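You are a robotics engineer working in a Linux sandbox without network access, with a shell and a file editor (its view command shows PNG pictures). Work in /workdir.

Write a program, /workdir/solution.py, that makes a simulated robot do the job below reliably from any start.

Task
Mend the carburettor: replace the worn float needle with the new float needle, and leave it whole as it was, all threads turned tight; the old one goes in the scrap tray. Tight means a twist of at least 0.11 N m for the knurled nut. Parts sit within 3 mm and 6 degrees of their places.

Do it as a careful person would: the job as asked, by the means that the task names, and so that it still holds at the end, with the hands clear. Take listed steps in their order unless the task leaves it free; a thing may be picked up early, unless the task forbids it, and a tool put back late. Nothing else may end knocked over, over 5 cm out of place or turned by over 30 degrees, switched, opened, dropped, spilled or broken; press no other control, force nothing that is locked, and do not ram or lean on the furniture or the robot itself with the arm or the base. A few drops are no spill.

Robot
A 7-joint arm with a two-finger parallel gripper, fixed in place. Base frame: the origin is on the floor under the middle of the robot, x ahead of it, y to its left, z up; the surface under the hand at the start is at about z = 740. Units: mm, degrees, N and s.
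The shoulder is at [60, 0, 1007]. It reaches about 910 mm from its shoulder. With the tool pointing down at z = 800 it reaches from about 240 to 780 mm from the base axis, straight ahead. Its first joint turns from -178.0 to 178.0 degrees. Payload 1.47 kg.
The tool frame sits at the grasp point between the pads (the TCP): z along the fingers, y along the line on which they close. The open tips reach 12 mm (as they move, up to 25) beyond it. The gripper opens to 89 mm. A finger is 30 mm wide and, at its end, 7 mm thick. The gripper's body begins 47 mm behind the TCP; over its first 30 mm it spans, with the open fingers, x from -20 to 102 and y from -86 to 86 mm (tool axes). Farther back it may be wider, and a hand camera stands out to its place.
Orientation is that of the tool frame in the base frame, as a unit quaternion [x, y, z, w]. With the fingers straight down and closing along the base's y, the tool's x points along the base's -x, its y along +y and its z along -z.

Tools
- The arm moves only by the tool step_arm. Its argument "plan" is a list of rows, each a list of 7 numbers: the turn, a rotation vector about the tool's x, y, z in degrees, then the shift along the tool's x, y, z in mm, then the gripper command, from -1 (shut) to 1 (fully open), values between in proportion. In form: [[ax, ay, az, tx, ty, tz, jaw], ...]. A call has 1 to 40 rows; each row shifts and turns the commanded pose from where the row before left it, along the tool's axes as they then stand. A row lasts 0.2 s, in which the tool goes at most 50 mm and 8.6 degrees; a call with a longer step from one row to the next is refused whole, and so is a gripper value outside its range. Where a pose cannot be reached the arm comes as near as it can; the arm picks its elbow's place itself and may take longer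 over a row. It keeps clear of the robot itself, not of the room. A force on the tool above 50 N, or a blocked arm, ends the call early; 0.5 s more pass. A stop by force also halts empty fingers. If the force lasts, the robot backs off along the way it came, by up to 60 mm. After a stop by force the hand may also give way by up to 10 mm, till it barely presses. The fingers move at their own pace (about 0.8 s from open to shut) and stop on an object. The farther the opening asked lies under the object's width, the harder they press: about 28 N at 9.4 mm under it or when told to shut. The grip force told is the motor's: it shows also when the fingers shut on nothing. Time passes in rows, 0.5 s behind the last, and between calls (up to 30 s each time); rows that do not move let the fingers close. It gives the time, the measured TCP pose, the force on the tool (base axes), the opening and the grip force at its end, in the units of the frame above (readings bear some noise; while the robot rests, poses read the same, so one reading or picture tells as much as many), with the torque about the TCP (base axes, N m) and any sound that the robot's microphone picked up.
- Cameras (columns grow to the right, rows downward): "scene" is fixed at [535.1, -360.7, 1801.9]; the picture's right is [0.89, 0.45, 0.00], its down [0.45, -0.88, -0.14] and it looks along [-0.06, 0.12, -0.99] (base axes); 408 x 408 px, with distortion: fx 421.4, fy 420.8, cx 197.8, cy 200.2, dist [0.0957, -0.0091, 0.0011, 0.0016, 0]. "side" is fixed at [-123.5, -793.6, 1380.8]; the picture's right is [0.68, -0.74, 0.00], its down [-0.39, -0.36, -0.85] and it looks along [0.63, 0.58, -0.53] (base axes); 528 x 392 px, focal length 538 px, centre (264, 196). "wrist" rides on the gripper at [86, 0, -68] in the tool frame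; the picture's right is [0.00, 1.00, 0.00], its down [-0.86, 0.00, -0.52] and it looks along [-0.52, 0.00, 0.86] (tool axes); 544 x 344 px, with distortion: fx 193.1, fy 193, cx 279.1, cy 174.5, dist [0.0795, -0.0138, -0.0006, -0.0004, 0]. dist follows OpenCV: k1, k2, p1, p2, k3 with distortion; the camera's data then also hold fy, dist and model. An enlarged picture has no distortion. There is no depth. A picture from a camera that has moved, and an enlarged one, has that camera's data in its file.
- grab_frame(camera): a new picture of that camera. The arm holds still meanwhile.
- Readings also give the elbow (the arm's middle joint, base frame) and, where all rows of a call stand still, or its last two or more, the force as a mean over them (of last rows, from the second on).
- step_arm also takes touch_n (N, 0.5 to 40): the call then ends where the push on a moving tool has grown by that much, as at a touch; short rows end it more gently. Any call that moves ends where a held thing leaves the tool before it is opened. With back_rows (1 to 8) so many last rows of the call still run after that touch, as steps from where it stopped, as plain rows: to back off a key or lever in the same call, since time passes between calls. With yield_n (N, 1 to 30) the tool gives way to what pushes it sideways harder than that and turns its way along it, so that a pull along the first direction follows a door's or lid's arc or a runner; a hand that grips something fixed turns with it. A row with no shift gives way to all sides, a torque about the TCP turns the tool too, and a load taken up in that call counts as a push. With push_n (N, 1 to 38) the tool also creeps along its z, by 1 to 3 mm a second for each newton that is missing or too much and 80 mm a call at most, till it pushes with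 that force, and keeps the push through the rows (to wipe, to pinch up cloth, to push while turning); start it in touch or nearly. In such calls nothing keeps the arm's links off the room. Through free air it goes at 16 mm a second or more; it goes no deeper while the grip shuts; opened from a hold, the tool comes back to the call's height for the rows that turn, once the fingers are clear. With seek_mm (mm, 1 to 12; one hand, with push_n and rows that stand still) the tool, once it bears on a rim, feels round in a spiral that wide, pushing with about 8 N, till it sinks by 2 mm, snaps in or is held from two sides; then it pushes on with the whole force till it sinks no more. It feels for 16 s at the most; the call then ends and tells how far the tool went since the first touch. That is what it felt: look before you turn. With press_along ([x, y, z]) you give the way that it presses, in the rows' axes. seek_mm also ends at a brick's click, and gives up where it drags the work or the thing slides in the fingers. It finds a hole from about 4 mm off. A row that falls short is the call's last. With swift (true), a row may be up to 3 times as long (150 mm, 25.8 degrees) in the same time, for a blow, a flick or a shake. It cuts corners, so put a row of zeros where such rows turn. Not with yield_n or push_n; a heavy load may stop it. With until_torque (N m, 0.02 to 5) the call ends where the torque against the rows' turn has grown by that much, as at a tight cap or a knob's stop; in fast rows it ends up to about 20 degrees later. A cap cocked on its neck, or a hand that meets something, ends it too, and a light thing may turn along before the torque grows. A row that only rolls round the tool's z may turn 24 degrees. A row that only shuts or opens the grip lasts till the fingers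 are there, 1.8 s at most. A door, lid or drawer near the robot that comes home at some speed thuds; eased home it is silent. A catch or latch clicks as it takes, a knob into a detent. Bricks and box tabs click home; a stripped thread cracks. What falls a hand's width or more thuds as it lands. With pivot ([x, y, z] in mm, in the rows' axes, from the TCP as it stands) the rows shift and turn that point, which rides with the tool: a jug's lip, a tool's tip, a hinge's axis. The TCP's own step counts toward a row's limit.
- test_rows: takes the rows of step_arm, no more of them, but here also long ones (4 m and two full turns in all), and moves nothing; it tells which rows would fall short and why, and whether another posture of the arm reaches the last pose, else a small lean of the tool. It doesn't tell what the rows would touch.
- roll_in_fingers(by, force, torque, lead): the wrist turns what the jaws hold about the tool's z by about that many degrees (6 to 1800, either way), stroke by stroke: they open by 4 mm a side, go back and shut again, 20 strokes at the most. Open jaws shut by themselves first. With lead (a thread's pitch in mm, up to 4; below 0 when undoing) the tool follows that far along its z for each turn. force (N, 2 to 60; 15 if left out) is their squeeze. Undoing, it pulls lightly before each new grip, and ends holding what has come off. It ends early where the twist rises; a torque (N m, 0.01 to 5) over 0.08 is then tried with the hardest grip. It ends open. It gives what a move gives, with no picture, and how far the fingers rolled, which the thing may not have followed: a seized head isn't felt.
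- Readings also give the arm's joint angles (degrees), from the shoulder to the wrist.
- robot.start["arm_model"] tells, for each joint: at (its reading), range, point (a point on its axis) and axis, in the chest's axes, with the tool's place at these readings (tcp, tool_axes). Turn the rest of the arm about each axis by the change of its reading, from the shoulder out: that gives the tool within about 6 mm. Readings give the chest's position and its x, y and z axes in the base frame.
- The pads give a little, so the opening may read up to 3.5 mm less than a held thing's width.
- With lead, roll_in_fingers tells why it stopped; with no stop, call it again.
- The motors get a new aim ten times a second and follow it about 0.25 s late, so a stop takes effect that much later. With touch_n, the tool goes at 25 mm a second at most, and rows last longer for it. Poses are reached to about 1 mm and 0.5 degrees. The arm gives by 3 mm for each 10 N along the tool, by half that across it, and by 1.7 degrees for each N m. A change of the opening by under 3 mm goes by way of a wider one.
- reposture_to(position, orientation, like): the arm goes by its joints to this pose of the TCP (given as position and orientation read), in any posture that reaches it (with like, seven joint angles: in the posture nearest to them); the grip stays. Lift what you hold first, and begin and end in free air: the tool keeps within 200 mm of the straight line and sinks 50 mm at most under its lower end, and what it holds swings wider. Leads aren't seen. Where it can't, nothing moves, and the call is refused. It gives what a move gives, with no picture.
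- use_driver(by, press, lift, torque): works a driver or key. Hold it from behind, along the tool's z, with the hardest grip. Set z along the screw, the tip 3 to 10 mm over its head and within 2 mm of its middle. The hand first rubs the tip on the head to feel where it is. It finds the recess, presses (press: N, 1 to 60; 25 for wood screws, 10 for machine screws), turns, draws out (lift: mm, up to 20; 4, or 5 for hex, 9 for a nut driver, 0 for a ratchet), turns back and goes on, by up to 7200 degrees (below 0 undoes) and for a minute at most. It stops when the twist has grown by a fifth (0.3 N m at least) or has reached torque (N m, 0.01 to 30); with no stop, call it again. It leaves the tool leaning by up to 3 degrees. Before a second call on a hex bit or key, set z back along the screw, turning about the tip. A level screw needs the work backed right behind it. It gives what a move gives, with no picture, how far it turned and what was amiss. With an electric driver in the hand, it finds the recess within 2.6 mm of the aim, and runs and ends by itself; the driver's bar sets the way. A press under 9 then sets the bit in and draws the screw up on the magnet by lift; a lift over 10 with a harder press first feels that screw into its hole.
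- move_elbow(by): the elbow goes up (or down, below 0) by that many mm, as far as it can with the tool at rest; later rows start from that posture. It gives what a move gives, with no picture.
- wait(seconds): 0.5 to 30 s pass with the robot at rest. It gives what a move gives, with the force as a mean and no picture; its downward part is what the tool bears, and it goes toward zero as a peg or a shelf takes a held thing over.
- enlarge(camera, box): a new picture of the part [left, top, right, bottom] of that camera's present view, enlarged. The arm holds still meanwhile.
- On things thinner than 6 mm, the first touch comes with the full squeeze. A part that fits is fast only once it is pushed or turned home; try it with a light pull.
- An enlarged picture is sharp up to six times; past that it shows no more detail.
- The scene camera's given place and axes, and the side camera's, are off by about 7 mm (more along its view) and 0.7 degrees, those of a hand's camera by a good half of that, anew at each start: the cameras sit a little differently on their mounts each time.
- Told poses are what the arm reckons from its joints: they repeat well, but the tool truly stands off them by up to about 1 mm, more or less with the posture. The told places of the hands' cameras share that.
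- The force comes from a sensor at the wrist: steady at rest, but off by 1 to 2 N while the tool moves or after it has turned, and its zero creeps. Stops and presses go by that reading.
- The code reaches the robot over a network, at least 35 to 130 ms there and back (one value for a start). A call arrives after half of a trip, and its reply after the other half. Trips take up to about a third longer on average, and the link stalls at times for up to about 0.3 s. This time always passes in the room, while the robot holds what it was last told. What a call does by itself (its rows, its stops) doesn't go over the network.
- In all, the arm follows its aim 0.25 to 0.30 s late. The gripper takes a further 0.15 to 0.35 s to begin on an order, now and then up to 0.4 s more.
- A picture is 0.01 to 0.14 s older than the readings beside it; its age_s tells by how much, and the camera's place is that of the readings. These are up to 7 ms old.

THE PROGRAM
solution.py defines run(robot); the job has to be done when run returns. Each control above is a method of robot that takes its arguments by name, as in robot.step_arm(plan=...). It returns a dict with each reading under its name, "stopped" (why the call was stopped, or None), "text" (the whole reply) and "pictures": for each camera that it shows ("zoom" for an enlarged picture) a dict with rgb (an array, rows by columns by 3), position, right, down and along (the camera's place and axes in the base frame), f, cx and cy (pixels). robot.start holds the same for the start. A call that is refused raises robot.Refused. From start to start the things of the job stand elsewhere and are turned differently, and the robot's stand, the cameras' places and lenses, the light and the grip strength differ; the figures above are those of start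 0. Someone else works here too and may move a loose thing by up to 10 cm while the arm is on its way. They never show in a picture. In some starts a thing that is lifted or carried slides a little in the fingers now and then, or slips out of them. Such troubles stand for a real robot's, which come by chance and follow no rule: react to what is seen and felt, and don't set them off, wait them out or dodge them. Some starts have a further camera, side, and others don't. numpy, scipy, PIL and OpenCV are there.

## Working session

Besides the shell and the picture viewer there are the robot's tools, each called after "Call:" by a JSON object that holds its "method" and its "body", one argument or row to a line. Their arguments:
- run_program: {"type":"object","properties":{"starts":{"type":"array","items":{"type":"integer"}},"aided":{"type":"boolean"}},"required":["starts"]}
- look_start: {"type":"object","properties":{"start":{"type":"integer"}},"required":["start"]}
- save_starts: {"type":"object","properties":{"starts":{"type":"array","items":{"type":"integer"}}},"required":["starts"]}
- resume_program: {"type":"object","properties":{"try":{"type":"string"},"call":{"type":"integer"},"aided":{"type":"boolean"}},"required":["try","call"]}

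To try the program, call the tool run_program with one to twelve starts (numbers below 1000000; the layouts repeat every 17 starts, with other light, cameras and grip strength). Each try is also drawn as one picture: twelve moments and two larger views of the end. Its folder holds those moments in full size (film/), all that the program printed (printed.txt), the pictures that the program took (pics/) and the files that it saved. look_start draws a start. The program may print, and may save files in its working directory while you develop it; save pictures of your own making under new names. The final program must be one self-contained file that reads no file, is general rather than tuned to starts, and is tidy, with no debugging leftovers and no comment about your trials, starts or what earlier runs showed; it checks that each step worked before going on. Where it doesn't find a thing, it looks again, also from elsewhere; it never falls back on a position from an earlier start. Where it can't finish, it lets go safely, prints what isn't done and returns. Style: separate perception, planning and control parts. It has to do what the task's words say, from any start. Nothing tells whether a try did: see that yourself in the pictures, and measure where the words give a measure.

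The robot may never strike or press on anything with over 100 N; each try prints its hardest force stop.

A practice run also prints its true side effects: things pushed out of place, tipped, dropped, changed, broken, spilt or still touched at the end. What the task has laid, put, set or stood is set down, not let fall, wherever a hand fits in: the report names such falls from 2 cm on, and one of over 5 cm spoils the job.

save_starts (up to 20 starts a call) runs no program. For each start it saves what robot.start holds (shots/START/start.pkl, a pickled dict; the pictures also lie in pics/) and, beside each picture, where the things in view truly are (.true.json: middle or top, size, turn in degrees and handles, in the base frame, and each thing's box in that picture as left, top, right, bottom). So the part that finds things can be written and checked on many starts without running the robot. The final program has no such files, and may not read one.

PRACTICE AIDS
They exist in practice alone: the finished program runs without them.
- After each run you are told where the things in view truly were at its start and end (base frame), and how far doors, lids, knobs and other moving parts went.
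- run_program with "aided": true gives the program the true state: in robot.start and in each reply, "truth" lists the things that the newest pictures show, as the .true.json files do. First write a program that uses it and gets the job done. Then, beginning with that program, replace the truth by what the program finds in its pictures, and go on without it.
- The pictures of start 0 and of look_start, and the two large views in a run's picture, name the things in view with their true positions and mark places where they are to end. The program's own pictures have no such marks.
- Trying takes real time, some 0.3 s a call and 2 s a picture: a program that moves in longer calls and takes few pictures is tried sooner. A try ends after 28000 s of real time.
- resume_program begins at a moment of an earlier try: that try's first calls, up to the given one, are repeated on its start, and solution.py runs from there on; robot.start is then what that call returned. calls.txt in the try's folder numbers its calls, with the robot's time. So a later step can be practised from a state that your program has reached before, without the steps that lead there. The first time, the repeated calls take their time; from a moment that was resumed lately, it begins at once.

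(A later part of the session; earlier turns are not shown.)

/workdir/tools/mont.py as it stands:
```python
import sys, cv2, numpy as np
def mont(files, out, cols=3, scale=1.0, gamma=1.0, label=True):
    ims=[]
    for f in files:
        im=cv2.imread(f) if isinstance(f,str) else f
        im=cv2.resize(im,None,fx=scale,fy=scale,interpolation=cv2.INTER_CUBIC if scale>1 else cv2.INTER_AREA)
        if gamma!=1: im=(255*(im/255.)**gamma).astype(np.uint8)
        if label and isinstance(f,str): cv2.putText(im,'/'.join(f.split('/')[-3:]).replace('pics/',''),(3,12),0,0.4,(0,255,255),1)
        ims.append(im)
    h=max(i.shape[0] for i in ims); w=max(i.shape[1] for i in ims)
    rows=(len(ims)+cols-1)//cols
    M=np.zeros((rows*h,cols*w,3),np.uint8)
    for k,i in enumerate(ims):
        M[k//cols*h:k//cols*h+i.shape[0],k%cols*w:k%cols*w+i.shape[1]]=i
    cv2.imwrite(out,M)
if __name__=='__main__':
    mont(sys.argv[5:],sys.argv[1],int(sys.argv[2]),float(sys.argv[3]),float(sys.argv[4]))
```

Call:
{"method": "run_program", "body": {
  "starts": [173,174,176,177,178,179,180,181,182,183,184,185]
}}

```text
start 173: the program ran to its end; ended at 612 s after 326 calls; force stops 0; side effects: none; picture: runs/037_start173/film.png
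truly, at the start (base frame, mm): new float needle middle [472.0, 432.0, 750.0], turned -162.0 degrees; float chamber middle [523.0, 191.0, 829.0], turned -45.0 degrees; knurled nut middle [523.0, 191.0, 854.0], turned -45.0 degrees; carb scrap top [578.0, 289.0, 744.0], turned 62.0 degrees; needle block middle [438.0, 346.0, 750.0], turned -45.0 degrees; scrap tray middle [578.0, 289.0, 752.0], turned 62.0 degrees
truly, at the end (base frame, mm): float chamber middle [524.0, 191.0, 829.0], turned -45.0 degrees; knurled nut middle [523.0, 191.0, 854.0], turned 72.0 degrees; worn float needle middle [578.0, 290.0, 754.0], turned -60.0 degrees; carb scrap top [578.0, 289.0, 744.0], turned 62.0 degrees; scrap tray middle [578.0, 289.0, 752.0], turned 62.0 degrees; needle block middle [438.0, 346.0, 750.0], turned -45.0 degrees; carburettor leaflet middle [804.0, -32.0, 873.0], turned -62.0 degrees
[326 t612] END cpu 32 j3max 37 j7max 150

start 174: the program ran to its end; ended at 688 s after 348 calls; force stops 0; side effects: none; picture: runs/037_start174/film.png
truly, at the start (base frame, mm): new float needle middle [414.0, -184.0, 743.0], turned -89.0 degrees; float chamber middle [455.0, -85.0, 829.0], turned -90.0 degrees; knurled nut middle [455.0, -85.0, 854.0], turned -90.0 degrees; carb scrap top [425.0, -285.0, 744.0], turned -90.0 degrees; scrap tray middle [425.0, -285.0, 752.0], turned -90.0 degrees; carburettor leaflet middle [591.0, -412.0, 873.0], turned -89.0 degrees
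truly, at the end (base frame, mm): float chamber middle [455.0, -85.0, 829.0], turned -90.0 degrees; knurled nut middle [455.0, -85.0, 854.0], turned -155.0 degrees; worn float needle middle [424.0, -284.0, 754.0], turned -120.0 degrees; carb scrap top [425.0, -285.0, 744.0], turned -90.0 degrees; needle block middle [505.0, 85.0, 750.0], turned -90.0 degrees; scrap tray middle [425.0, -285.0, 752.0], turned -90.0 degrees; carburettor leaflet middle [591.0, -412.0, 873.0], turned -89.0 degrees
[348 t688] END cpu 35 j3max 52 j7max 163

start 176: the program ran to its end; ended at 663 s after 335 calls; force stops 0; side effects: none; picture: runs/037_start176/film.png
truly, at the start (base frame, mm): float chamber middle [488.0, 297.0, 829.0], turned -45.0 degrees; knurled nut middle [488.0, 297.0, 854.0], turned -45.0 degrees; carb scrap top [608.0, 134.0, 744.0], turned -45.0 degrees; scrap tray middle [608.0, 134.0, 752.0], turned -45.0 degrees
truly, at the end (base frame, mm): float chamber middle [488.0, 297.0, 829.0], turned -45.0 degrees; knurled nut middle [488.0, 297.0, 854.0], turned -115.0 degrees; worn float needle middle [607.0, 135.0, 754.0], turned -75.0 degrees; carb scrap top [608.0, 134.0, 744.0], turned -45.0 degrees; needle block middle [403.0, 453.0, 750.0], turned -45.0 degrees; scrap tray middle [608.0, 134.0, 752.0], turned -45.0 degrees; carburettor leaflet middle [822.0, 152.0, 873.0], turned -45.0 degrees
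[335 t663] END cpu 32 j3max 42 j7max 138

start 177: the program ran to its end; ended at 677 s after 354 calls; force stops 0; side effects: none; picture: runs/037_start177/film.png
truly, at the start (base frame, mm): new float needle middle [499.0, 173.0, 750.0], turned -126.0 degrees; float chamber middle [453.0, 262.0, 829.0], turned -45.0 degrees; knurled nut middle [453.0, 262.0, 854.0], turned -45.0 degrees; carb scrap top [516.0, 362.0, 744.0], turned -138.0 degrees; carburettor leaflet middle [729.0, 145.0, 873.0], turned -46.0 degrees
truly, at the end (base frame, mm): new float needle middle [464.0, 250.0, 822.0], turned -113.0 degrees; float chamber middle [452.0, 262.0, 829.0], turned -45.0 degrees; knurled nut middle [453.0, 262.0, 854.0], turned -19.0 degrees; worn float needle middle [517.0, 363.0, 754.0], turned 12.0 degrees; carb scrap top [516.0, 362.0, 744.0], turned -138.0 degrees; scrap tray middle [516.0, 362.0, 752.0], turned -138.0 degrees; needle block middle [368.0, 417.0, 750.0], turned -45.0 degrees; carburettor leaflet middle [729.0, 145.0, 873.0], turned -46.0 degrees
[354 t677] END cpu 33 j3max 41 j7max 162

start 178: the program ran to its end; ended at 697 s after 352 calls; force stops 0; side effects: none; picture: runs/037_start178/film.png
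truly, at the start (base frame, mm): float chamber middle [488.0, 297.0, 829.0], turned -45.0 degrees; knurled nut middle [488.0, 297.0, 854.0], turned -45.0 degrees; carb scrap top [552.0, 380.0, 744.0], turned -149.0 degrees; needle block middle [403.0, 453.0, 750.0], turned -45.0 degrees
truly, at the end (base frame, mm): float chamber middle [488.0, 297.0, 829.0], turned -45.0 degrees; knurled nut middle [488.0, 297.0, 854.0], turned -27.0 degrees; worn float needle middle [551.0, 379.0, 754.0], turned 40.0 degrees; carb scrap top [552.0, 380.0, 744.0], turned -149.0 degrees; scrap tray middle [552.0, 380.0, 752.0], turned -149.0 degrees; carburettor leaflet middle [710.0, 112.0, 873.0], turned -63.0 degrees; needle block middle [403.0, 453.0, 750.0], turned -45.0 degrees
[352 t697] END cpu 32 j3max 54 j7max 148

start 179: the program ran to its end; ended at 815 s after 412 calls; force stops 0; side effects: none; picture: runs/037_start179/film.png
truly, at the start (base frame, mm): float chamber middle [405.0, -235.0, 829.0], turned -90.0 degrees; knurled nut middle [405.0, -235.0, 854.0], turned -90.0 degrees; carb scrap top [375.0, -435.0, 744.0], turned -90.0 degrees; needle block middle [455.0, -65.0, 750.0], turned -90.0 degrees
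truly, at the end (base frame, mm): float chamber middle [405.0, -235.0, 829.0], turned 90.0 degrees; knurled nut middle [405.0, -235.0, 854.0], turned 29.0 degrees; worn float needle middle [375.0, -435.0, 754.0], turned -91.0 degrees; carb scrap top [375.0, -435.0, 744.0], turned -90.0 degrees; needle block middle [455.0, -65.0, 750.0], turned -90.0 degrees; scrap tray middle [375.0, -435.0, 752.0], turned -90.0 degrees; carburettor leaflet middle [549.0, -580.0, 873.0], turned -90.0 degrees
[248 t480] step_arm STOPPED: stopped in row 11: the held thing left the tool; the commanded pose is now the measured one
Trying again: the arm stopped: stopped in row 11: the held thing left the tool; the commanded pose is now the measured one.
Trying again: something is in the way of the chamber.
[412 t815] END cpu 41 j3max 57 j7max 164

start 180: the program ran to its end; ended at 855 s after 444 calls; force stops 0; side effects: none; picture: runs/037_start180/film.png
truly, at the start (base frame, mm): new float needle middle [99.0, 563.0, 743.0], turned -105.0 degrees; float chamber middle [185.0, 505.0, 829.0], turned 0.0 degrees; knurled nut middle [185.0, 505.0, 854.0], turned 0.0 degrees; carb scrap top [385.0, 475.0, 744.0], turned 0.0 degrees; scrap tray middle [385.0, 475.0, 752.0], turned 0.0 degrees
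truly, at the end (base frame, mm): new float needle middle [201.0, 505.0, 822.0], turned 76.0 degrees; float chamber middle [185.0, 505.0, 829.0], turned 0.0 degrees; knurled nut middle [185.0, 505.0, 854.0], turned 131.0 degrees; worn float needle middle [385.0, 475.0, 754.0], turned -1.0 degrees; carb scrap top [385.0, 475.0, 744.0], turned 0.0 degrees; needle block middle [15.0, 555.0, 750.0], turned 0.0 degrees; scrap tray middle [385.0, 475.0, 752.0], turned 0.0 degrees; carburettor leaflet middle [530.0, 649.0, 873.0], turned 0.0 degrees
[444 t855] END cpu 42 j3max 114 j7max 150

start 181: the program ran to its end; ended at 646 s after 339 calls; force stops 0; side effects: none; picture: runs/037_start181/film.png
truly, at the start (base frame, mm): new float needle middle [430.0, -86.0, 750.0], turned -33.0 degrees; float chamber middle [455.0, -235.0, 829.0], turned -90.0 degrees; knurled nut middle [455.0, -235.0, 854.0], turned -90.0 degrees; carb scrap top [425.0, -435.0, 744.0], turned -90.0 degrees; scrap tray middle [425.0, -435.0, 752.0], turned -90.0 degrees; needle block middle [505.0, -65.0, 750.0], turned -90.0 degrees
truly, at the end (base frame, mm): float chamber middle [455.0, -235.0, 829.0], turned -90.0 degrees; knurled nut middle [455.0, -235.0, 854.0], turned 11.0 degrees; worn float needle middle [425.0, -434.0, 754.0], turned -120.0 degrees; carb scrap top [425.0, -435.0, 744.0], turned -90.0 degrees; needle block middle [505.0, -65.0, 750.0], turned -90.0 degrees; scrap tray middle [425.0, -435.0, 752.0], turned -90.0 degrees; carburettor leaflet middle [594.0, -567.0, 873.0], turned -89.0 degrees
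[339 t646] END cpu 32 j3max 91 j7max 143

start 182: the program ran to its end; ended at 638 s after 336 calls; force stops 0; side effects: none; picture: runs/037_start182/film.png
truly, at the start (base frame, mm): float chamber middle [156.0, -488.0, 829.0], turned -135.0 degrees; knurled nut middle [156.0, -488.0, 854.0], turned -135.0 degrees; carb scrap top [-7.0, -608.0, 744.0], turned -135.0 degrees; scrap tray middle [-7.0, -608.0, 752.0], turned -135.0 degrees; carburettor leaflet middle [-3.0, -826.0, 873.0], turned -135.0 degrees
truly, at the end (base frame, mm): float chamber middle [155.0, -488.0, 829.0], turned -135.0 degrees; knurled nut middle [156.0, -488.0, 854.0], turned -2.0 degrees; worn float needle middle [-5.0, -609.0, 754.0], turned -166.0 degrees; carb scrap top [-7.0, -608.0, 744.0], turned -135.0 degrees; needle block middle [311.0, -403.0, 750.0], turned -135.0 degrees; scrap tray middle [-7.0, -608.0, 752.0], turned -135.0 degrees; carburettor leaflet middle [-3.0, -826.0, 873.0], turned -135.0 degrees
[336 t638] END cpu 32 j3max 51 j7max 152

start 183: the program ran to its end; ended at 1014 s after 513 calls; force stops 0; side effects: none; picture: runs/037_start183/film.png
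truly, at the start (base frame, mm): new float needle middle [487.0, 275.0, 743.0], turned 146.0 degrees; float chamber middle [453.0, 332.0, 829.0], turned -45.0 degrees; knurled nut middle [453.0, 332.0, 854.0], turned -45.0 degrees; carb scrap top [573.0, 170.0, 744.0], turned -45.0 degrees; scrap tray middle [573.0, 170.0, 752.0], turned -45.0 degrees
truly, at the end (base frame, mm): float chamber middle [453.0, 332.0, 829.0], turned -45.0 degrees; knurled nut middle [453.0, 332.0, 854.0], turned -119.0 degrees; worn float needle middle [572.0, 172.0, 754.0], turned -88.0 degrees; carb scrap top [573.0, 170.0, 744.0], turned -45.0 degrees; needle block middle [368.0, 488.0, 750.0], turned -45.0 degrees; scrap tray middle [573.0, 170.0, 752.0], turned -45.0 degrees; carburettor leaflet middle [803.0, 185.0, 873.0], turned -46.0 degrees
[212 t408] step_arm STOPPED: stopped in row 8: the held thing left the tool; the commanded pose is now the measured one
Trying again: the arm stopped: stopped in row 8: the held thing left the tool; the commanded pose is now the measured one.
[410 t814] step_arm STOPPED: stopped in row 7: the held thing left the tool; the commanded pose is now the measured one
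Trying again: the arm stopped: stopped in row 7: the held thing left the tool; the commanded pose is now the measured one.
[513 t1014] END cpu 57 j3max 44 j7max 155

start 184: the program ran to its end; ended at 686 s after 363 calls; force stops 0; side effects: none; picture: runs/037_start184/film.png
truly, at the start (base frame, mm): new float needle middle [348.0, 369.0, 743.0], turned -141.0 degrees; float chamber middle [417.0, 297.0, 829.0], turned -45.0 degrees; knurled nut middle [417.0, 297.0, 854.0], turned -45.0 degrees; carb scrap top [537.0, 134.0, 744.0], turned -45.0 degrees
truly, at the end (base frame, mm): float chamber middle [417.0, 297.0, 829.0], turned -44.0 degrees; knurled nut middle [417.0, 297.0, 854.0], turned -123.0 degrees; worn float needle middle [537.0, 136.0, 754.0], turned -76.0 degrees; carb scrap top [537.0, 134.0, 744.0], turned -45.0 degrees; needle block middle [332.0, 453.0, 750.0], turned -45.0 degrees; scrap tray middle [537.0, 134.0, 752.0], turned -45.0 degrees; carburettor leaflet middle [753.0, 152.0, 873.0], turned -46.0 degrees
[363 t686] END cpu 36 j3max 40 j7max 153

start 185: the program ran to its end; ended at 725 s after 391 calls; force stops 0; side effects: none; picture: runs/037_start185/film.png
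truly, at the start (base frame, mm): new float needle middle [334.0, -54.0, 750.0], turned -119.0 degrees; float chamber middle [405.0, -185.0, 829.0], turned -90.0 degrees; knurled nut middle [405.0, -185.0, 854.0], turned -90.0 degrees; carb scrap top [375.0, -385.0, 744.0], turned -90.0 degrees; needle block middle [455.0, -15.0, 750.0], turned -90.0 degrees
truly, at the end (base frame, mm): new float needle middle [404.0, -201.0, 822.0], turned 160.0 degrees; float chamber middle [405.0, -184.0, 829.0], turned -90.0 degrees; knurled nut middle [405.0, -185.0, 854.0], turned 175.0 degrees; worn float needle middle [375.0, -385.0, 754.0], turned -120.0 degrees; carb scrap top [375.0, -385.0, 744.0], turned -90.0 degrees; needle block middle [455.0, -15.0, 750.0], turned -90.0 degrees; scrap tray middle [375.0, -385.0, 752.0], turned -90.0 degrees; carburettor leaflet middle [543.0, -500.0, 873.0], turned -92.0 degrees
[391 t725] END cpu 52 j3max 62 j7max 146
```

```bash
cd /workdir && python3 tools/rep.py 037 && grep -n "chamber\|RAISE\|STOP" runs/037_start179/said.txt | cut -c1-160 && sed -n '/^CHAMBER_SHAPE/,/^[A-Z_]* = /p' src/22_shapes.py; cat runs/037_start179/printed.txt | tail -12
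```

```text
== 173 L3 326 t612 | END cpu 32 j3max 37 j7max 150 
== 174 L4 348 t688 | new needle up0.00 | END cpu 35 j3max 52 j7max 163 
== 176 L6 335 t663 | END cpu 32 j3max 42 j7max 138 
== 177 L7 354 t677 | END cpu 33 j3max 41 j7max 162 
== 178 L8 352 t697 | END cpu 32 j3max 54 j7max 148 
== 179 L9 412 t815 | 248:!try_travel: row 11: held thing left tool | r.00 | 262:spot | chamber up-1.00 | chamber up0.00 | 300:short chamber 31.8 | END cpu 41 j3max 57 j7max 164 
== 180 L10 444 t855 | new needle up0.00 | 296:short new needle 4.0 | 299:short new needle 5.5 | 302:short new needle 5.6 | END cpu 42 j3max 114 j7max 150 
== 181 L11 339 t646 | END cpu 32 j3max 91 j7max 143 
== 182 L12 336 t638 | END cpu 32 j3max 51 j7max 152 
== 183 L13 513 t1014 | new needle up0.00 | c.46 | new needle up0.00 | 212:!try_travel: row 8: held thing left tool | r.40 | r.38 | 230:spot | chamber up-1.00 | chamber up0.00 | new needle up0.00 | c.47 | 410:!try_travel: row 7: held thing left tool | c.45 | END cpu 57 j3max 44 j7max 155 
== 184 L14 363 t686 | new needle up0.00 | END cpu 36 j3max 40 j7max 153 
== 185 L15 391 t725 | try_travel NO WAY | 39:spot | r.37 | r.00 | c.11 | r.00 | r.42 | r.00 | 83:spot | END cpu 52 j3max 62 j7max 146 
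12:[127 t232] confirm chamber 0.58 [ 0.2  0.  71.8] y0 up1.00  d024
13:[132 t244] take chamber yaw -180 tilt 0 op 58.0
14:[134 t249] slide_in_hand chamber 0.51 shift [-1.1 -0.   5.7]  d026
15:[137 t255] lower chamber [-315.   -30.     0.1] y-30 up1.00 yaw 150 tilt 0 short -0.6
16:[144 t265] recognise chamber 0.64 [-314.5  -30.1   -0.1] y150 up1.00  true tilt None next 0.51/-1 d027
38:[242 t466] recognise chamber 0.64 [-314.6  -30.1   -0.1] y150 up1.00  true tilt None next 0.52/-1 d054
39:[247 t477] take chamber yaw 150 tilt 0 op 58.0
40:[248 t480] step_arm STOPPED: stopped in row 11: the held thing left the tool; the commanded pose is now the measured one
41:[248 t480] RAISE in try_travel Mishap('the arm stopped: stopped in row 11: the held thing left the tool; the commanded pose is now the measured one')
43:[254 t488] recognise chamber 0.00   true tilt None next - d056
45:[262 t493] spot chamber 0.65 [-447.4   56.2    0.1] y150 up1.00 | 0.22 [  35.7 -188.4   35.1] y90 up0.00 | 0.10 [ 11.3 -19.5  35.1] y-90 up0.00
46:[266 t504] recognise chamber 0.65 [-452.5   60.    34.8] y-24 up-1.00  true tilt None next 0.62/1 d065
48:[275 t530] take chamber yaw -114 tilt -20 op 70.0
49:[278 t543] slide_in_hand chamber 0.63 shift [-0.5  0.   1.3]  d069
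50:[280 t548] lower chamber [-332.5   30.    29.1] y90 up0.00 yaw 0 tilt 70 short 0.4
51:[286 t559] recognise chamber 0.60 [-332.7   30.7   29. ] y90 up0.00  true tilt None next 0.60/0 d070
53:[296 t582] take chamber yaw -0 tilt -20 op 70.5
54:[298 t586] slide_in_hand chamber 0.30 shift [ 8.9 -0.  11. ]  d074
55:[300 t588] lower chamber [-300.    30.     0.1] y90 up1.00 yaw 0 tilt 70 short 31.8
56:[303 t593] slide_in_hand chamber 0.24 shift [-0. -0. -0.]  d075
57:[304 t594] lower chamber [-375.    45.     0.1] y90 up1.00 yaw 0 tilt 70 short 31.8
59:[312 t607] recognise chamber 0.63 [-380.3   44.8   -0.1] y90 up1.00  true tilt None next 0.51/-1 d076
61:[322 t635] take chamber yaw -90 tilt 0 op 58.0
62:[324 t640] slide_in_hand chamber 0.50 shift [-1. -0.  0.]  d080
63:[327 t647] lower chamber [ 0.  0. 72.] y-0 up1.00 yaw -180 tilt 0 short -0.5
64:[333 t655] confirm chamber 0.58 [ 0.6 -0.4 71.9] y-0 up1.00  d081
CHAMBER_SHAPE = [Solid(rounded((-35, 35), (-29, 29), (0, 33.1), 7), ANY, "grey"), *CHAMBER_TOP,
                 mark(lathed((7.5, 35)), ANY), mark(rounded((-33, 33), (-27, 27), (0,), 5.5), DARK, -1)]
FLOAT_SHAPE = mirrored([Solid(pebble((-24.7, 9), (8.1, 22.5), (0.2, 23.8), 4.3), WARM, "cream"),
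[248 t480] step_arm STOPPED: stopped in row 11: the held thing left the tool; the commanded pose is now the measured one
Trying again: the arm stopped: stopped in row 11: the held thing left the tool; the commanded pose is now the measured one.
Trying again: something is in the way of the chamber.
[412 t815] END cpu 41 j3max 57 j7max 164
```

View /workdir/runs/037_start179/film.png

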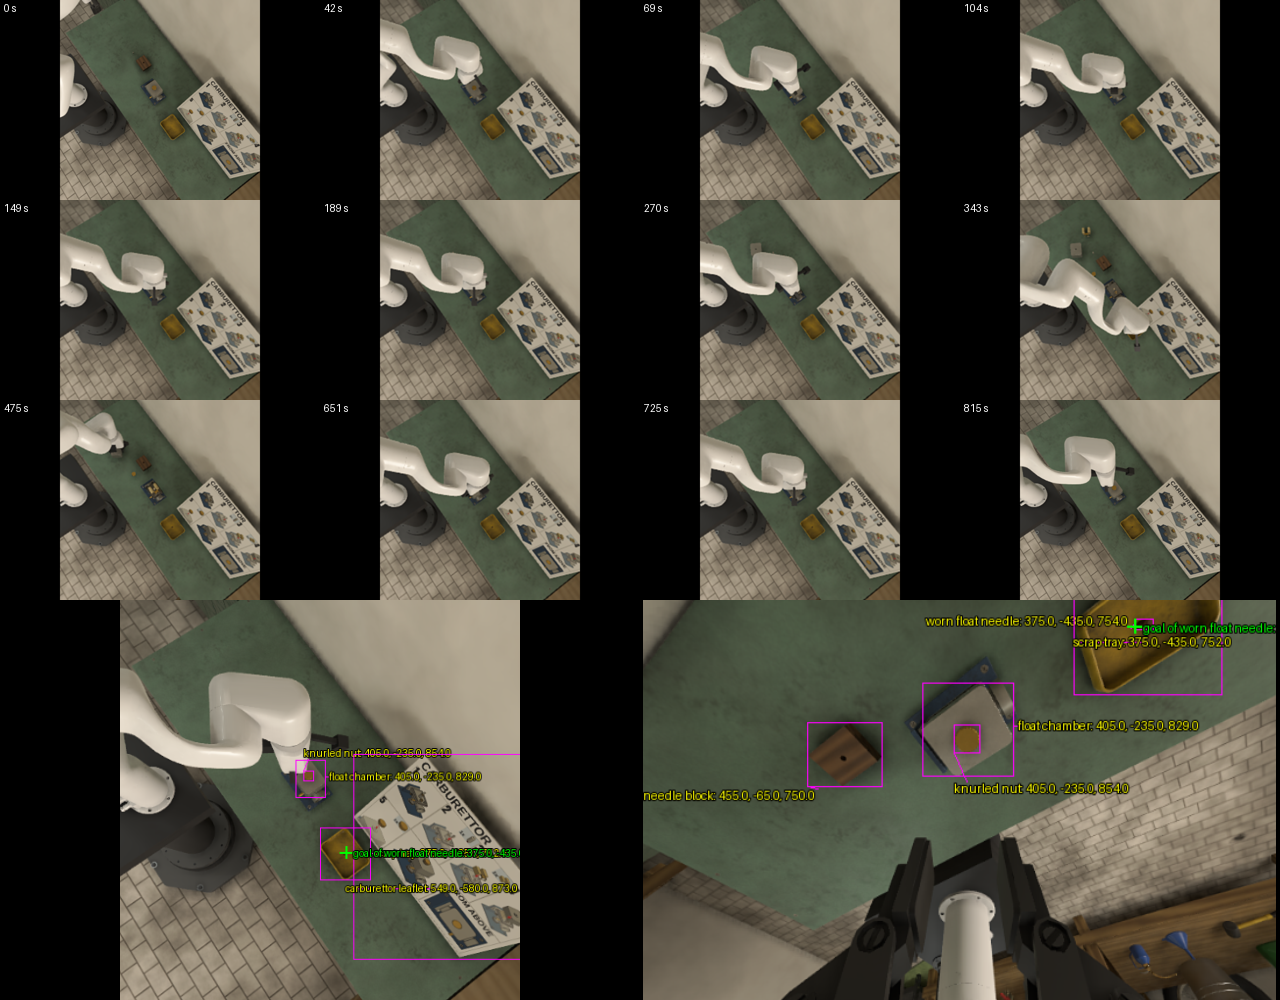

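```bash
cd /workdir && ls runs/037_start179/ | grep "^d07" ; python3 tools/pk.py /tmp/a.png 4 0.7 runs/037_start179/d069* runs/037_start179/d070* runs/037_start179/d071* runs/037_start179/d074* runs/037_start179/d075* runs/037_start179/d076* runs/037_start179/d077*; grep "^29[0-9] \|^30[0-7] " runs/037_start179/log.txt | cut -c1-200
```

```text
d070_inspect_chamber.pkl
d071_inspect_chamber.pkl
d072_inspect_float.pkl
d073_inspect_float.pkl
d074_check_hold_chamber.pkl
d075_check_hold_chamber.pkl
d076_inspect_chamber.pkl
d077_inspect_chamber.pkl
d078_inspect_float.pkl
d079_inspect_float.pkl
290 t570 step_arm follow<go<try_travel<g n15 {} p[ 405.9 -205.7  921.3] a[-89.8   0. ] F[0.3 0.8 0.5] T[-0.11, 0.09, 0.02] op82.5 g0 j[ 1.6 58.8] 
292 t571 step_arm set_opening<set_opening<reach_for<take n1 {} p[ 405.9 -205.7  921.3] a[-89.8   0. ] F[0.2 0.9 0.6] T[-0.13, 0.06, 0.02] op82.5 g0 j[ 1.6 58.8] 
293 t576 step_arm follow<go<try_travel<g n18 {} p[435.   52.7 803.1] a[-90.4 -19.8] F[0.6 0.9 0.8] T[-0.17, 0.14, 0.06] op82.5 g0 j[18.6 62.3] 
294 t578 step_arm follow<feel<land<reach_for n11 {'touch_n': 3.0} p[435.3  62.8 775.1] a[-90.5 -19.9] F[-0.3  0.1 -0.1] T[-0.01, -0.03, -0.01] op82.0 g0 j[19.7 60.8] 
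295 t580 step_arm set_opening<squeeze<take<g n1 {} p[435.2  62.8 775.2] a[-90.4 -19.8] F[-0.1 -0.2  0.2] T[0.01, -0.01, 0.0] op70.0 g26 j[19.7 60.8] 
296 t582 step_arm follow<feel<lift<take n6 {'touch_n': 12.0} p[435.2  62.7 804.5] a[-90.5 -20.1] F[ 0.7  0.3 -1.5] T[-0.02, 0.04, -0.01] op70.5 g0 j[19.  63.7] 
297 t586 step_arm follow<go<try_travel<g n19 {} p[435.7  71.5 807.5] a[-89.7  70.1] F[ 0.3 -0.5  1.8] T[-0.09, -0.15, 0.08] op70.0 g27 j[ 22.1 163.8] 
299 t587 step_arm follow<go<hover<put n2 {} p[435.7  83.2 804.1] a[-90.1  70.6] F[ 1.  -1.3  9. ] T[-0.42, -0.09, 0.06] op70.0 g26 j[ 22. 164.] 
300 t588 step_arm follow<feel<lower<g n9 {'touch_n': 3.0} p[435.6  83.1 802.9] a[-90.1  70.2] F[-0.1  0.1 -0.7] T[0.03, 0.0, 0.01] op70.0 g27 j[ 22.  163.6] stopped in row 2: TOUCH
301 t590 step_arm follow<go<recover<g n5 {} p[434.2  82.8 848.9] a[-90.1  70. ] F[ 0.1  0.  -0.7] T[0.04, 0.0, -0.02] op70.0 g27 j[ 23.  159.2] 
302 t593 step_arm follow<go<try_travel<g n10 {} p[450.2 158.4 802.9] a[-90.1  70.3] F[ 0.7 -0.5  2.8] T[-0.11, -0.16, 0.01] op70.0 g26 j[ 22.3 161.7] 
304 t594 step_arm follow<feel<lower<g n9 {'touch_n': 3.0} p[450.1 158.6 802.9] a[-90.1  70.1] F[0.6 0.1 0.6] T[-0.09, -0.09, 0.0] op70.0 g27 j[ 22.2 161.6] stopped in row 2: TOUCH
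305 t596 step_arm set_opening<release<put<set_aside n1 {} p[449.9 158.6 802.9] a[-90.1  69.8] F[0.2 0.  0. ] T[0.01, 0.01, -0.03] op82.5 g0 j[ 22.3 161.4] 
306 t597 step_arm follow<go<release<put n4 {} p[450.3 187.2 812.8] a[-90.1  69.8] F[ 0.  -0.2 -0.1] T[0.0, 0.0, 0.0] op82.5 g0 j[ 22.3 160.2] 
307 t601 step_arm follow<go<try_travel<g n17 {} p[451.2 168.8 854.2] a[-90.2  -0.3] F[0.6 0.8 0.6] T[-0.13, 0.15, 0.02] op82.5 g0 j[ 31.3 114. ] 
```

View /tmp/a.png

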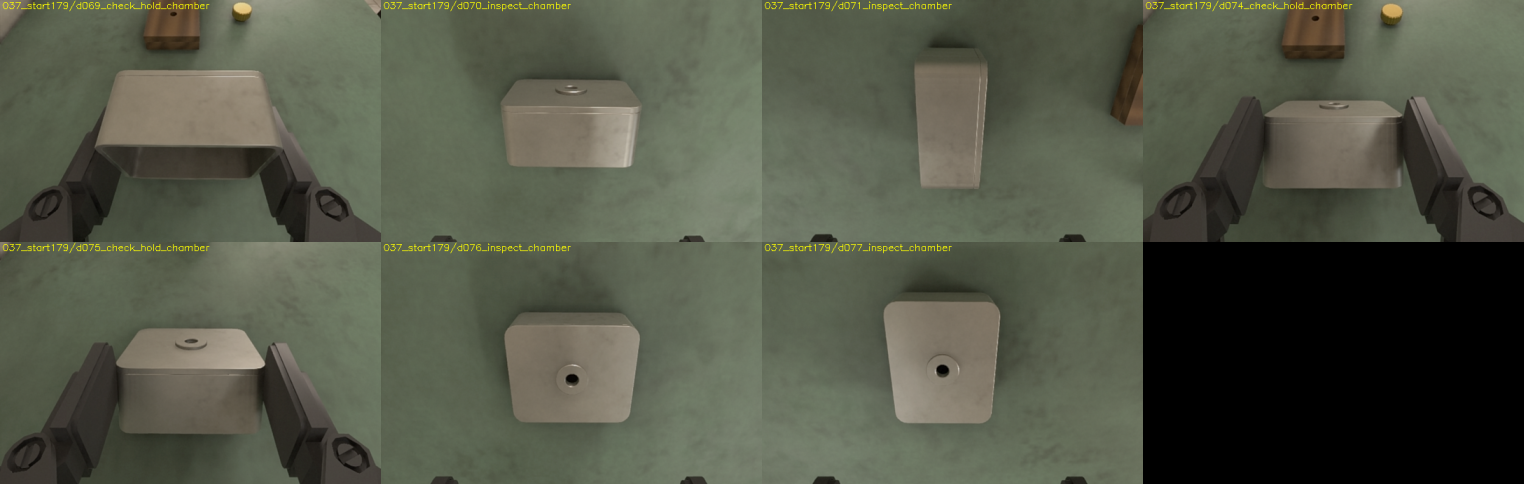

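```bash
cd /workdir && sed -n 1,32p runs/037_start185/said.txt | cut -c1-190; echo; grep -n "needle" runs/037_start180/said.txt | cut -c1-170 | tail -16
```

```text
[11 t16] calibrate 0.74 [ 87.1  -0.9 -68.9]
[16 t16] note_loose_furniture scrap tray [195.7 -29.9   0. ] y180 needle block [-170.    50.3    0. ] y180
[20 t16] spot new needle 0.51 [ 28.3 229.6   0. ] y90 up1.00
[26 t36] feel_floor 739.81
[33 t49] measure_carburettor 0.62  z739.6
[33 t49] try_travel NO WAY
[39 t55] spot new needle 0.52 [45.6 36.2  0.2] y90 up1.00 | 0.08 [-163.3   82.6    0.2] y90 up1.00 | 0.06 [-226.2   17.7    3.7] y-0 up0.00
[43 t67] recognise new needle 0.37 [62.8  1.5  0.2] y90 up1.00  true tilt None next 0.24/0 d022
[47 t75] recognise new needle 0.00   true tilt None next - d024
[51 t82] confirm new needle 0.11 [14.7  1.1 72. ] y-0 up1.00  d026
[51 t82] recognise new needle 0.00   true tilt None next - d026
[55 t89] recognise new needle 0.00   true tilt None next - d028
[59 t95] recognise new needle 0.42 [-66.  -17.9   6. ] y91 up1.00  true tilt None next - d030
[63 t103] recognise new needle 0.00   true tilt None next - d032
[67 t111] recognise new needle 0.00   true tilt None next - d034
[75 t125] recognise new needle 0.00   true tilt None next - d036
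[79 t132] note_loose_furniture scrap tray [195.9 -30.1   0.2] y180 needle block [-169.7   49.5    0.2] y-180
[83 t132] spot new needle 0.75 [-129.9  -71.4    0.2] y90 up1.00 | 0.43 [100.1  48.3   0.2] y90 up1.00 | 0.21 [-336.8 -192.2    0.2] y90 up1.00
[87 t143] recognise new needle 0.67 [-130.9  -71.2    0.2] y87 up1.00  true tilt None next 0.19/0 d045
[92 t158] take new needle yaw 102 tilt 0 op 6.6
[95 t165] lower new needle [-255.   -15.     0.2] y-120 up1.00 yaw 60 tilt 0 short 0.6
[101 t173] recognise new needle 0.59 [-254.5  -15.3    0.2] y89 up1.00  true tilt None next 0.18/0 d047
[105 t182] confirm nut 0.64 [ -0.3   0.2 107.3] y-0 up1.00  d049
[167 t301] undo done range 180
[169 t305] slide_in_hand nut 0.74 shift [0.2 0.  0.2]  d051
[172 t311] lower nut [-255.    45.     0.2] y120 up1.00 yaw 120 tilt 0 short -0.2
[178 t320] recognise nut 0.69 [-254.4   45.1    0.5] y84 up1.00  true tilt None next 0.52/-1 d052
[182 t328] confirm chamber 0.58 [ 0.4 -0.1 71.9] y0 up1.00  d054
[189 t342] take chamber yaw -180 tilt 0 op 58.1
[191 t347] slide_in_hand chamber 0.46 shift [0.  0.  1.4]  d056
[193 t351] lower chamber [-345.    -0.     0.2] y-30 up1.00 yaw 150 tilt 0 short 0.8
[199 t360] recognise chamber 0.64 [-344.8    0.1   -0.2] y150 up1.00  true tilt None next 0.50/-1 d057

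30:[203 t393] lower new needle [-246.4   -5.     3.5] y150 up0.00 yaw 150 tilt 0 short 0.4
31:[209 t402] recognise new needle 0.62 [-245.5   -4.3    3.5] y150 up0.00  true tilt None next 0.43/0 d046
37:[233 t448] recognise new needle 0.63 [-245.5   -4.8    3.5] y150 up0.00  true tilt None next 0.43/0 d053
38:[239 t462] take new needle yaw 150 tilt 0 op 6.8
39:[243 t477] lower new needle [-24.    0.  105.1] y-0 up1.00 yaw 0 tilt 90 short -1.0
40:[249 t488] confirm new needle 0.50 [-23.3   0.3 105.7] y-0 up1.00  d055
41:[254 t500] take new needle yaw 90 tilt 0 op 6.8
42:[257 t508] lower new needle [-210.  -30.    0.] y60 up1.00 yaw 60 tilt 0 short 0.7
43:[263 t516] recognise new needle 0.62 [-210.6  -29.4    0.3] y-1 up1.00  true tilt None next 0.19/0 d057
49:[286 t563] recognise new needle 0.63 [-210.4  -29.5    0.3] y-2 up1.00  true tilt None next 0.18/0 d064
50:[291 t577] take new needle yaw 28 tilt 0 op 6.8
52:[296 t589] lower new needle [16.1  0.  72. ] y-0 up1.00 yaw 0 tilt 0 short 4.0
53:[299 t592] lower new needle [17.4  0.  72. ] y-0 up1.00 yaw 0 tilt 0 short 5.5
54:[302 t595] lower new needle [14.8 -0.  72. ] y-0 up1.00 yaw 0 tilt 0 short 5.6
55:[306 t600] lower new needle [16.1 -1.3 72. ] y-0 up1.00 yaw 0 tilt 0 short 0.8
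56:[313 t609] confirm new needle 0.70 [16.2 -0.3 72.4] y-0 up1.00  d067
```

```bash
cd /workdir && ls runs/037_start185/ | grep "^d0[0-4]" | tr '\n' ' '; python3 tools/pk.py /tmp/a.png 5 0.55 runs/037_start185/d01[01234]* runs/037_start185/d01[89]* runs/037_start185/d02[01]* runs/037_start185/d03[01]* runs/037_start185/d04[1-4]*
```

```text
d000_note_furniture.pkl d001_sharpen_carburettor.pkl d002_calibrate.pkl d003_calibrate.pkl d004_calibrate.pkl d005_note_furniture.pkl d006_sharpen_carburettor.pkl d007_note_loose_furniture.pkl d008_sharpen_scraptray.pkl d009_sharpen_needleblock.pkl d010_spot_newneedle.pkl d011_spot_newneedle.pkl d012_spot_newneedle.pkl d013_spot_newneedle.pkl d014_measure_carburettor.pkl d015_measure_carburettor.pkl d016_measure_carburettor.pkl d017_note_loose_furniture.pkl d018_spot_newneedle.pkl d019_spot_newneedle.pkl d020_spot_newneedle.pkl d021_spot_newneedle.pkl d022_inspect_newneedle.pkl d023_inspect_newneedle.pkl d024_inspect_newneedle.pkl d025_inspect_newneedle.pkl d026_inspect_newneedle.pkl d027_inspect_newneedle.pkl d028_inspect_newneedle.pkl d029_inspect_newneedle.pkl d030_inspect_newneedle.pkl d031_inspect_newneedle.pkl d032_inspect_newneedle.pkl d033_inspect_newneedle.pkl d034_inspect_newneedle.pkl d035_inspect_newneedle.pkl d036_inspect_newneedle.pkl d037_inspect_newneedle.pkl d038_note_loose_furniture.pkl d039_sharpen_scraptray.pkl d040_sharpen_needleblock.pkl d041_spot_newneedle.pkl d042_spot_newneedle.pkl d043_spot_newneedle.pkl d044_spot_newneedle.pkl d045_inspect_newneedle.pkl d046_inspect_newneedle.pkl d047_inspect_newneedle.pkl d048_inspect_newneedle.pkl d049_inspect_nut.pkl 
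```

View /tmp/a.png

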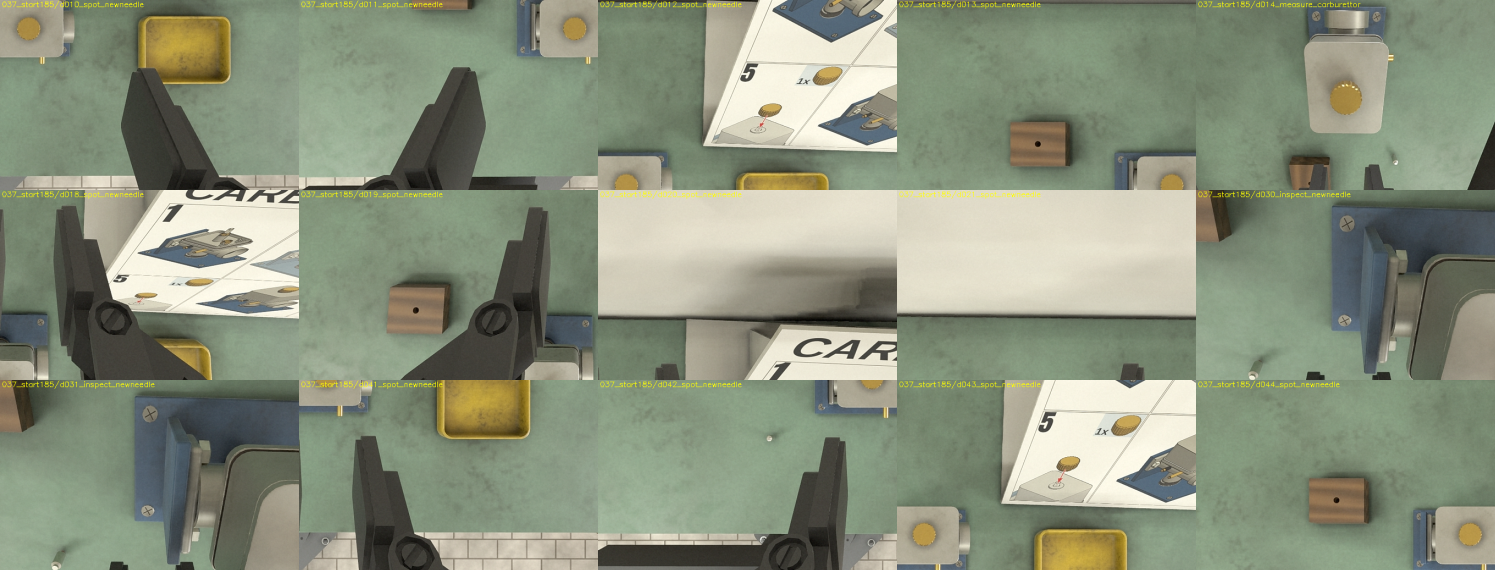

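```bash
cd /workdir && cat src/31_plan.py; sed -n 1,114p src/30_perception.py; grep -h -m1 "spot new needle" runs/03[3-7]_start*/said.txt | awk '{print $6}' | sort -n | tr '\n' ' '
```

```text
# ---- Searching the bench, seen from straight above ---------------------------------------------------

Match = namedtuple("Match", "pose score")


def brim_height(corners):
    """The height of a solid's outline as it is seen from far above."""
    seen = (corners[:, :2] - corners[:, :2].mean(0)) * (1 + 1e-4 * corners[:, 2:])
    return corners[cv2.convexHull(seen.astype(np.float32), returnPoints=False)[:, 0], 2].mean()


class Plan:
    """A square of the bench, with the materials that some views show over each of its cells."""

    def __init__(self, views, centre, radius, cell, ground="bench"):
        ticks = np.arange(-radius, radius + cell / 2, cell)
        self.views, self.cell, self.ground = views, cell, ground
        self.grid = np.stack(np.meshgrid(centre[0] + ticks, centre[1] + ticks), -1)
        self.levels = {}

    def points(self, height):
        return np.dstack([self.grid, np.full(self.grid.shape[:2], height)])

    def layer(self, material, height):
        """How much the cells look like the material at this height; zero where no view shows them."""
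        height = round(height / self.cell) * self.cell
        if height not in self.levels:
            total, count = 0.0, 0
            for view in self.views:
                pixels = view.project(self.points(height))
                seen = (view.shows(pixels) & ~view.lookup(view.hidden, pixels))[..., None]
                total, count = total + seen * view.lookup(view.materials, pixels), count + seen
            self.levels[height] = (total / np.maximum(count, 1)).astype(np.float32)
        return self.levels[height][..., list(TINTS).index(material)]

    def stencil(self, outlines, half):
        """The cells round the origin that the outlines cover."""
        image = np.zeros((8 * half + 4,) * 2, np.uint8)
        for corners in outlines:
            cells = np.rint(8 * (4 * (corners[:, :2] / self.cell + half) + 1.5)).astype(np.int32)
            cv2.fillConvexPoly(image, cv2.convexHull(cells), 255, shift=3)
        return cv2.resize(image, (2 * half + 1,) * 2, interpolation=cv2.INTER_AREA).astype(np.float32) / 255

    def mean_under(self, stencil, layer):
        return cv2.filter2D(layer, -1, stencil / stencil.sum(), borderType=cv2.BORDER_CONSTANT)

    def likeness(self, solids, floor):
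        """For each cell, how much it looks as if the solids stood there, with free ground round them."""
        solids = sorted((solid for solid in solids if solid.material), key=lambda solid: -solid.corners[:, 2].max())
        if not solids:
            return np.zeros(self.grid.shape[:2])
        extent = max(np.abs(solid.corners[:, :2]).max() for solid in solids)
        band = int(np.ceil(np.clip(extent / 3, 4, 14) / self.cell))
        half = int(extent / self.cell) + band + 2
        brush = cv2.getStructuringElement(cv2.MORPH_ELLIPSE, (2 * band + 1,) * 2)
        covered, scores = self.stencil([], half), []
        for material in dict.fromkeys(solid.material for solid in solids):
            own = [solid.corners for solid in solids if solid.material == material]
            inside = self.stencil(own, half)
            shown = inside * (1 - covered)
            if shown.sum() > 0.2 * inside.sum():
                layer = self.layer(material, floor + brim_height(own[0]))
                scores.append(self.mean_under(shown, layer)
                              - self.mean_under(cv2.dilate(inside, brush) - inside, layer))
            covered = np.maximum(covered, inside)
        free = self.mean_under(cv2.dilate(covered, brush) - covered, self.layer(self.ground, floor))
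        return np.maximum(np.mean(scores, 0), 0) * (0.4 + 0.6 * free)

    def search(self, solids, attitudes, floor=BENCH, count=1, apart=25.0, allowed=True):
        """The places that look most like the solids in one of these attitudes, best first."""
        maps = np.array([self.likeness(moved(attitude, solids), floor) for attitude in attitudes])
        best, matches = maps.max(0) * allowed, []
        for _ in range(count):
            cell = np.unravel_index(best.argmax(), best.shape)
            attitude = attitudes[maps[:, cell[0], cell[1]].argmax()]
            matches.append(Match(shift(*self.grid[cell], floor) @ attitude, float(best[cell])))
            best = best * (np.linalg.norm(self.grid - self.grid[cell], axis=2) > apart)
        return matches

    def bench(self):
        """The bench as a strip: a pose on its middle line with y toward the wall, and its half width."""
        green = (self.layer("bench", BENCH) > 0.7).astype(np.uint8)
        cells = self.points(BENCH)[cv2.morphologyEx(green, cv2.MORPH_OPEN, np.ones((5, 5), np.uint8)) > 0]
        if not len(cells):
            raise Trouble("the bench is not to be seen")
        middle = cells.mean(0)
        frames = [upright(middle, bearing(middle) + yaw) for yaw in np.arange(-180.0, 0.0)]
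        spans = [np.percentile((cells - middle) @ frame[:3, 1], (0.2, 99.8)) for frame in frames]
        frame, span = min(zip(frames, spans), key=lambda pair: np.ptp(pair[1]))
        return frame @ shift(y=span.mean()), np.ptp(span) / 2

    def footprint(self, corners, attitudes, allowed):
        """Where a big thing stands of which only the near edges show: free bench ends at its outline."""
        half = int(np.linalg.norm(corners[:, :2], axis=1).max() / self.cell) + 5
        brush, free, maps = np.ones((7, 7), np.uint8), self.layer("bench", BENCH), []
        for attitude in attitudes:
            inside = self.stencil([carry(attitude, corners)], half)
            maps.append(self.mean_under(cv2.dilate(inside, brush) - inside, free) - self.mean_under(inside, free)
                        - self.mean_under(inside - cv2.erode(inside, brush), free))
        maps = np.array(maps) * allowed
        index, *cell = np.unravel_index(maps.argmax(), maps.shape)
        return Match(shift(*self.grid[tuple(cell)], BENCH) @ attitudes[index], float(maps.max()))


def all_round(rest=np.eye(4), step=15, span=360):
    return [turn("z", yaw) @ rest for yaw in np.arange(0, span, step)]


# ======================================================================================================
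# Perception
# ======================================================================================================

class View:
    """One picture, with the pose of the camera that took it."""

    def __init__(self, picture, pose=None):
        axes = np.column_stack([picture["right"], picture["down"], picture["along"]])
        self.pose = rigid(axes, picture["position"]) if pose is None else pose
        self.rgb = np.asarray(picture["rgb"])
        self.size = np.array(self.rgb.shape[1::-1])
        self.focal = np.array([picture["f"], picture.get("fy", picture["f"])])
        self.centre = np.array([picture["cx"], picture["cy"]]) - 0.5
        self.dist = np.array(picture.get("dist", np.zeros(5)), float)
        self.hand, self.opening = None, None

    def project(self, points):
        local = (np.asarray(points, float) - self.pose[:3, 3]) @ self.pose[:3, :3]
        depth = np.maximum(local[..., 2], 1e-3)
        x, y = np.clip(local[..., 0] / depth, -2, 2), np.clip(local[..., 1] / depth, -1.5, 1.5)
        k1, k2, p1, p2, _ = self.dist
        r2 = x * x + y * y
        radial = 1 + k1 * r2 + k2 * r2 * r2
        return self.centre + self.focal * np.stack([x * radial + 2 * p1 * x * y + p2 * (r2 + 2 * x * x),
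                                                    y * radial + 2 * p2 * x * y + p1 * (r2 + 2 * y * y)], -1)

    def shows(self, pixels, border=0):
        return ((pixels >= border) & (pixels <= self.size - 1 - border)).all(-1)

    def lookup(self, image, pixels):
        """The image's values at these pixels."""
        at = np.clip(np.rint(pixels).astype(int), 0, self.size - 1)
        return image[at[..., 1], at[..., 0]]

    def mask(self, outlines, grow=0):
        """The pixels inside the convex hulls of these sets of pixels."""
        image = np.zeros(self.size[::-1], np.uint8)
        for pixels in outlines:
            cv2.fillConvexPoly(image, cv2.convexHull(np.rint(8 * pixels).astype(np.int32)), 1, shift=3)
        return cv2.dilate(image, np.ones((2 * grow + 1,) * 2, np.uint8)) > 0

    @cached_property
    def logs(self):
        """Logarithms of the colours: light and shade add the same to all three."""
        return np.log(cv2.GaussianBlur(self.rgb.astype(np.float32), (0, 0), 0.7) + 6)

    @cached_property
    def materials(self):
        """For each pixel, how much its tint looks like each material's; the bench gives the colour cast."""
        tints = self.logs[..., ::2] - self.logs[..., 1:2]
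        sample, cast = tints[::4, ::4].reshape(-1, 2), np.array(BENCH_TINT)
        for radius in (0.12, 0.09, 0.07, 0.05):
            near = sample[np.linalg.norm(sample - cast, axis=1) < radius]
            cast = (near.sum(0) + 0.02 * len(sample) * cast) / (len(near) + 0.02 * len(sample))
        gaps = np.linalg.norm(tints[:, :, None] - cast - np.array(list(TINTS.values())), axis=3)
        weights = np.exp(-gaps / 0.03) + 1e-30
        return (weights / weights.sum(2, keepdims=True)).astype(np.float32)

    @cached_property
    def hidden(self):
        """The pixels that the hand's own fingers cover."""
        if self.hand is None:
            return self.mask([])
        outlines = [self.project(carry(self.hand, solid.corners)) for solid in finger_shape(self.opening)]
        return self.mask(outlines, 3)

    def pixels_per_mm(self, point):
        return self.focal[0] / max((point - self.pose[:3, 3]) @ self.pose[:3, 2], 1.0)


class Eyes:
    """Takes pictures, and knows how the hand camera truly sits on the hand."""

    def __init__(self, robot, arm):
        self.robot, self.arm = robot, arm
        self.first = robot.start["pictures"]
        self.mount = inverse(arm.pose) @ View(self.first["wrist"]).pose

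    def view_of(self, camera, picture):
        if camera != "wrist":
            return View(picture)
        view = View(picture, self.arm.pose @ self.mount)
        view.hand, view.opening = self.arm.pose, self.arm.opening
        return view

    def picture(self, camera="wrist"):
        return self.view_of(camera, self.robot.grab_frame(camera=camera)["pictures"][camera])

    def close_up(self, point, radius, camera="wrist"):
        """An enlarged picture of what lies within `radius` of the point."""
        whole = self.view_of(camera, self.first[camera])
        corners = whole.project(point + radius * np.vstack([whole.pose[:3, :2].T, -whole.pose[:3, :2].T]))
        half = whole.size * np.clip(((corners.max(0) - corners.min(0)) / whole.size).max(), 1 / 6, 1) / 2
        centre = np.clip(whole.project(point), half, whole.size - half)
        window = [int(round(edge)) for edge in (*(centre - half), *(centre + half))]
        return self.view_of(camera, self.robot.enlarge(camera=camera, box=window)["pictures"]["zoom"])

    def calibrate(self):
        """Finds the hand camera's true place on the hand from its pictures of the fingers."""
        sights = []
        for opening in (8, 40, 70):
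            self.arm.set_opening(opening)
            view = self.close_up(carry(self.arm.pose, (5, 0, 12)), max(22, 0.36 * opening + 12))
            view.hand = None
            sights.append((view, moved(inverse(self.mount), finger_shape(self.arm.opening, DARK))))
        camera = sights[0][0].pose
        fit = fit_outline(sights, camera, (12, 12, 16, 0, 0, 0), camera[:3, :3])
        fit = fit_outline(sights, fit.pose, (1, 1, 1, 0.1, 0.1, 0.1), camera[:3, :3])
        if fit.support < 0.4:
            raise Mishap("the fingers do not show clearly")
        self.mount = self.mount @ inverse(fit.pose) @ camera


0.38 0.49 0.51 0.53 0.53 0.54 0.54 0.55 0.55 0.57 0.59 0.60 0.60 0.61 0.61 0.61 0.63 0.63 0.63 0.63 0.63 0.65 0.68 0.70 0.71 0.72 0.73 0.73 0.74 0.75 0.76 0.77 0.78 0.79 0.80 0.80 0.81 0.81 0.83 0.83 0.83 0.84 0.84 0.84 0.86 
```

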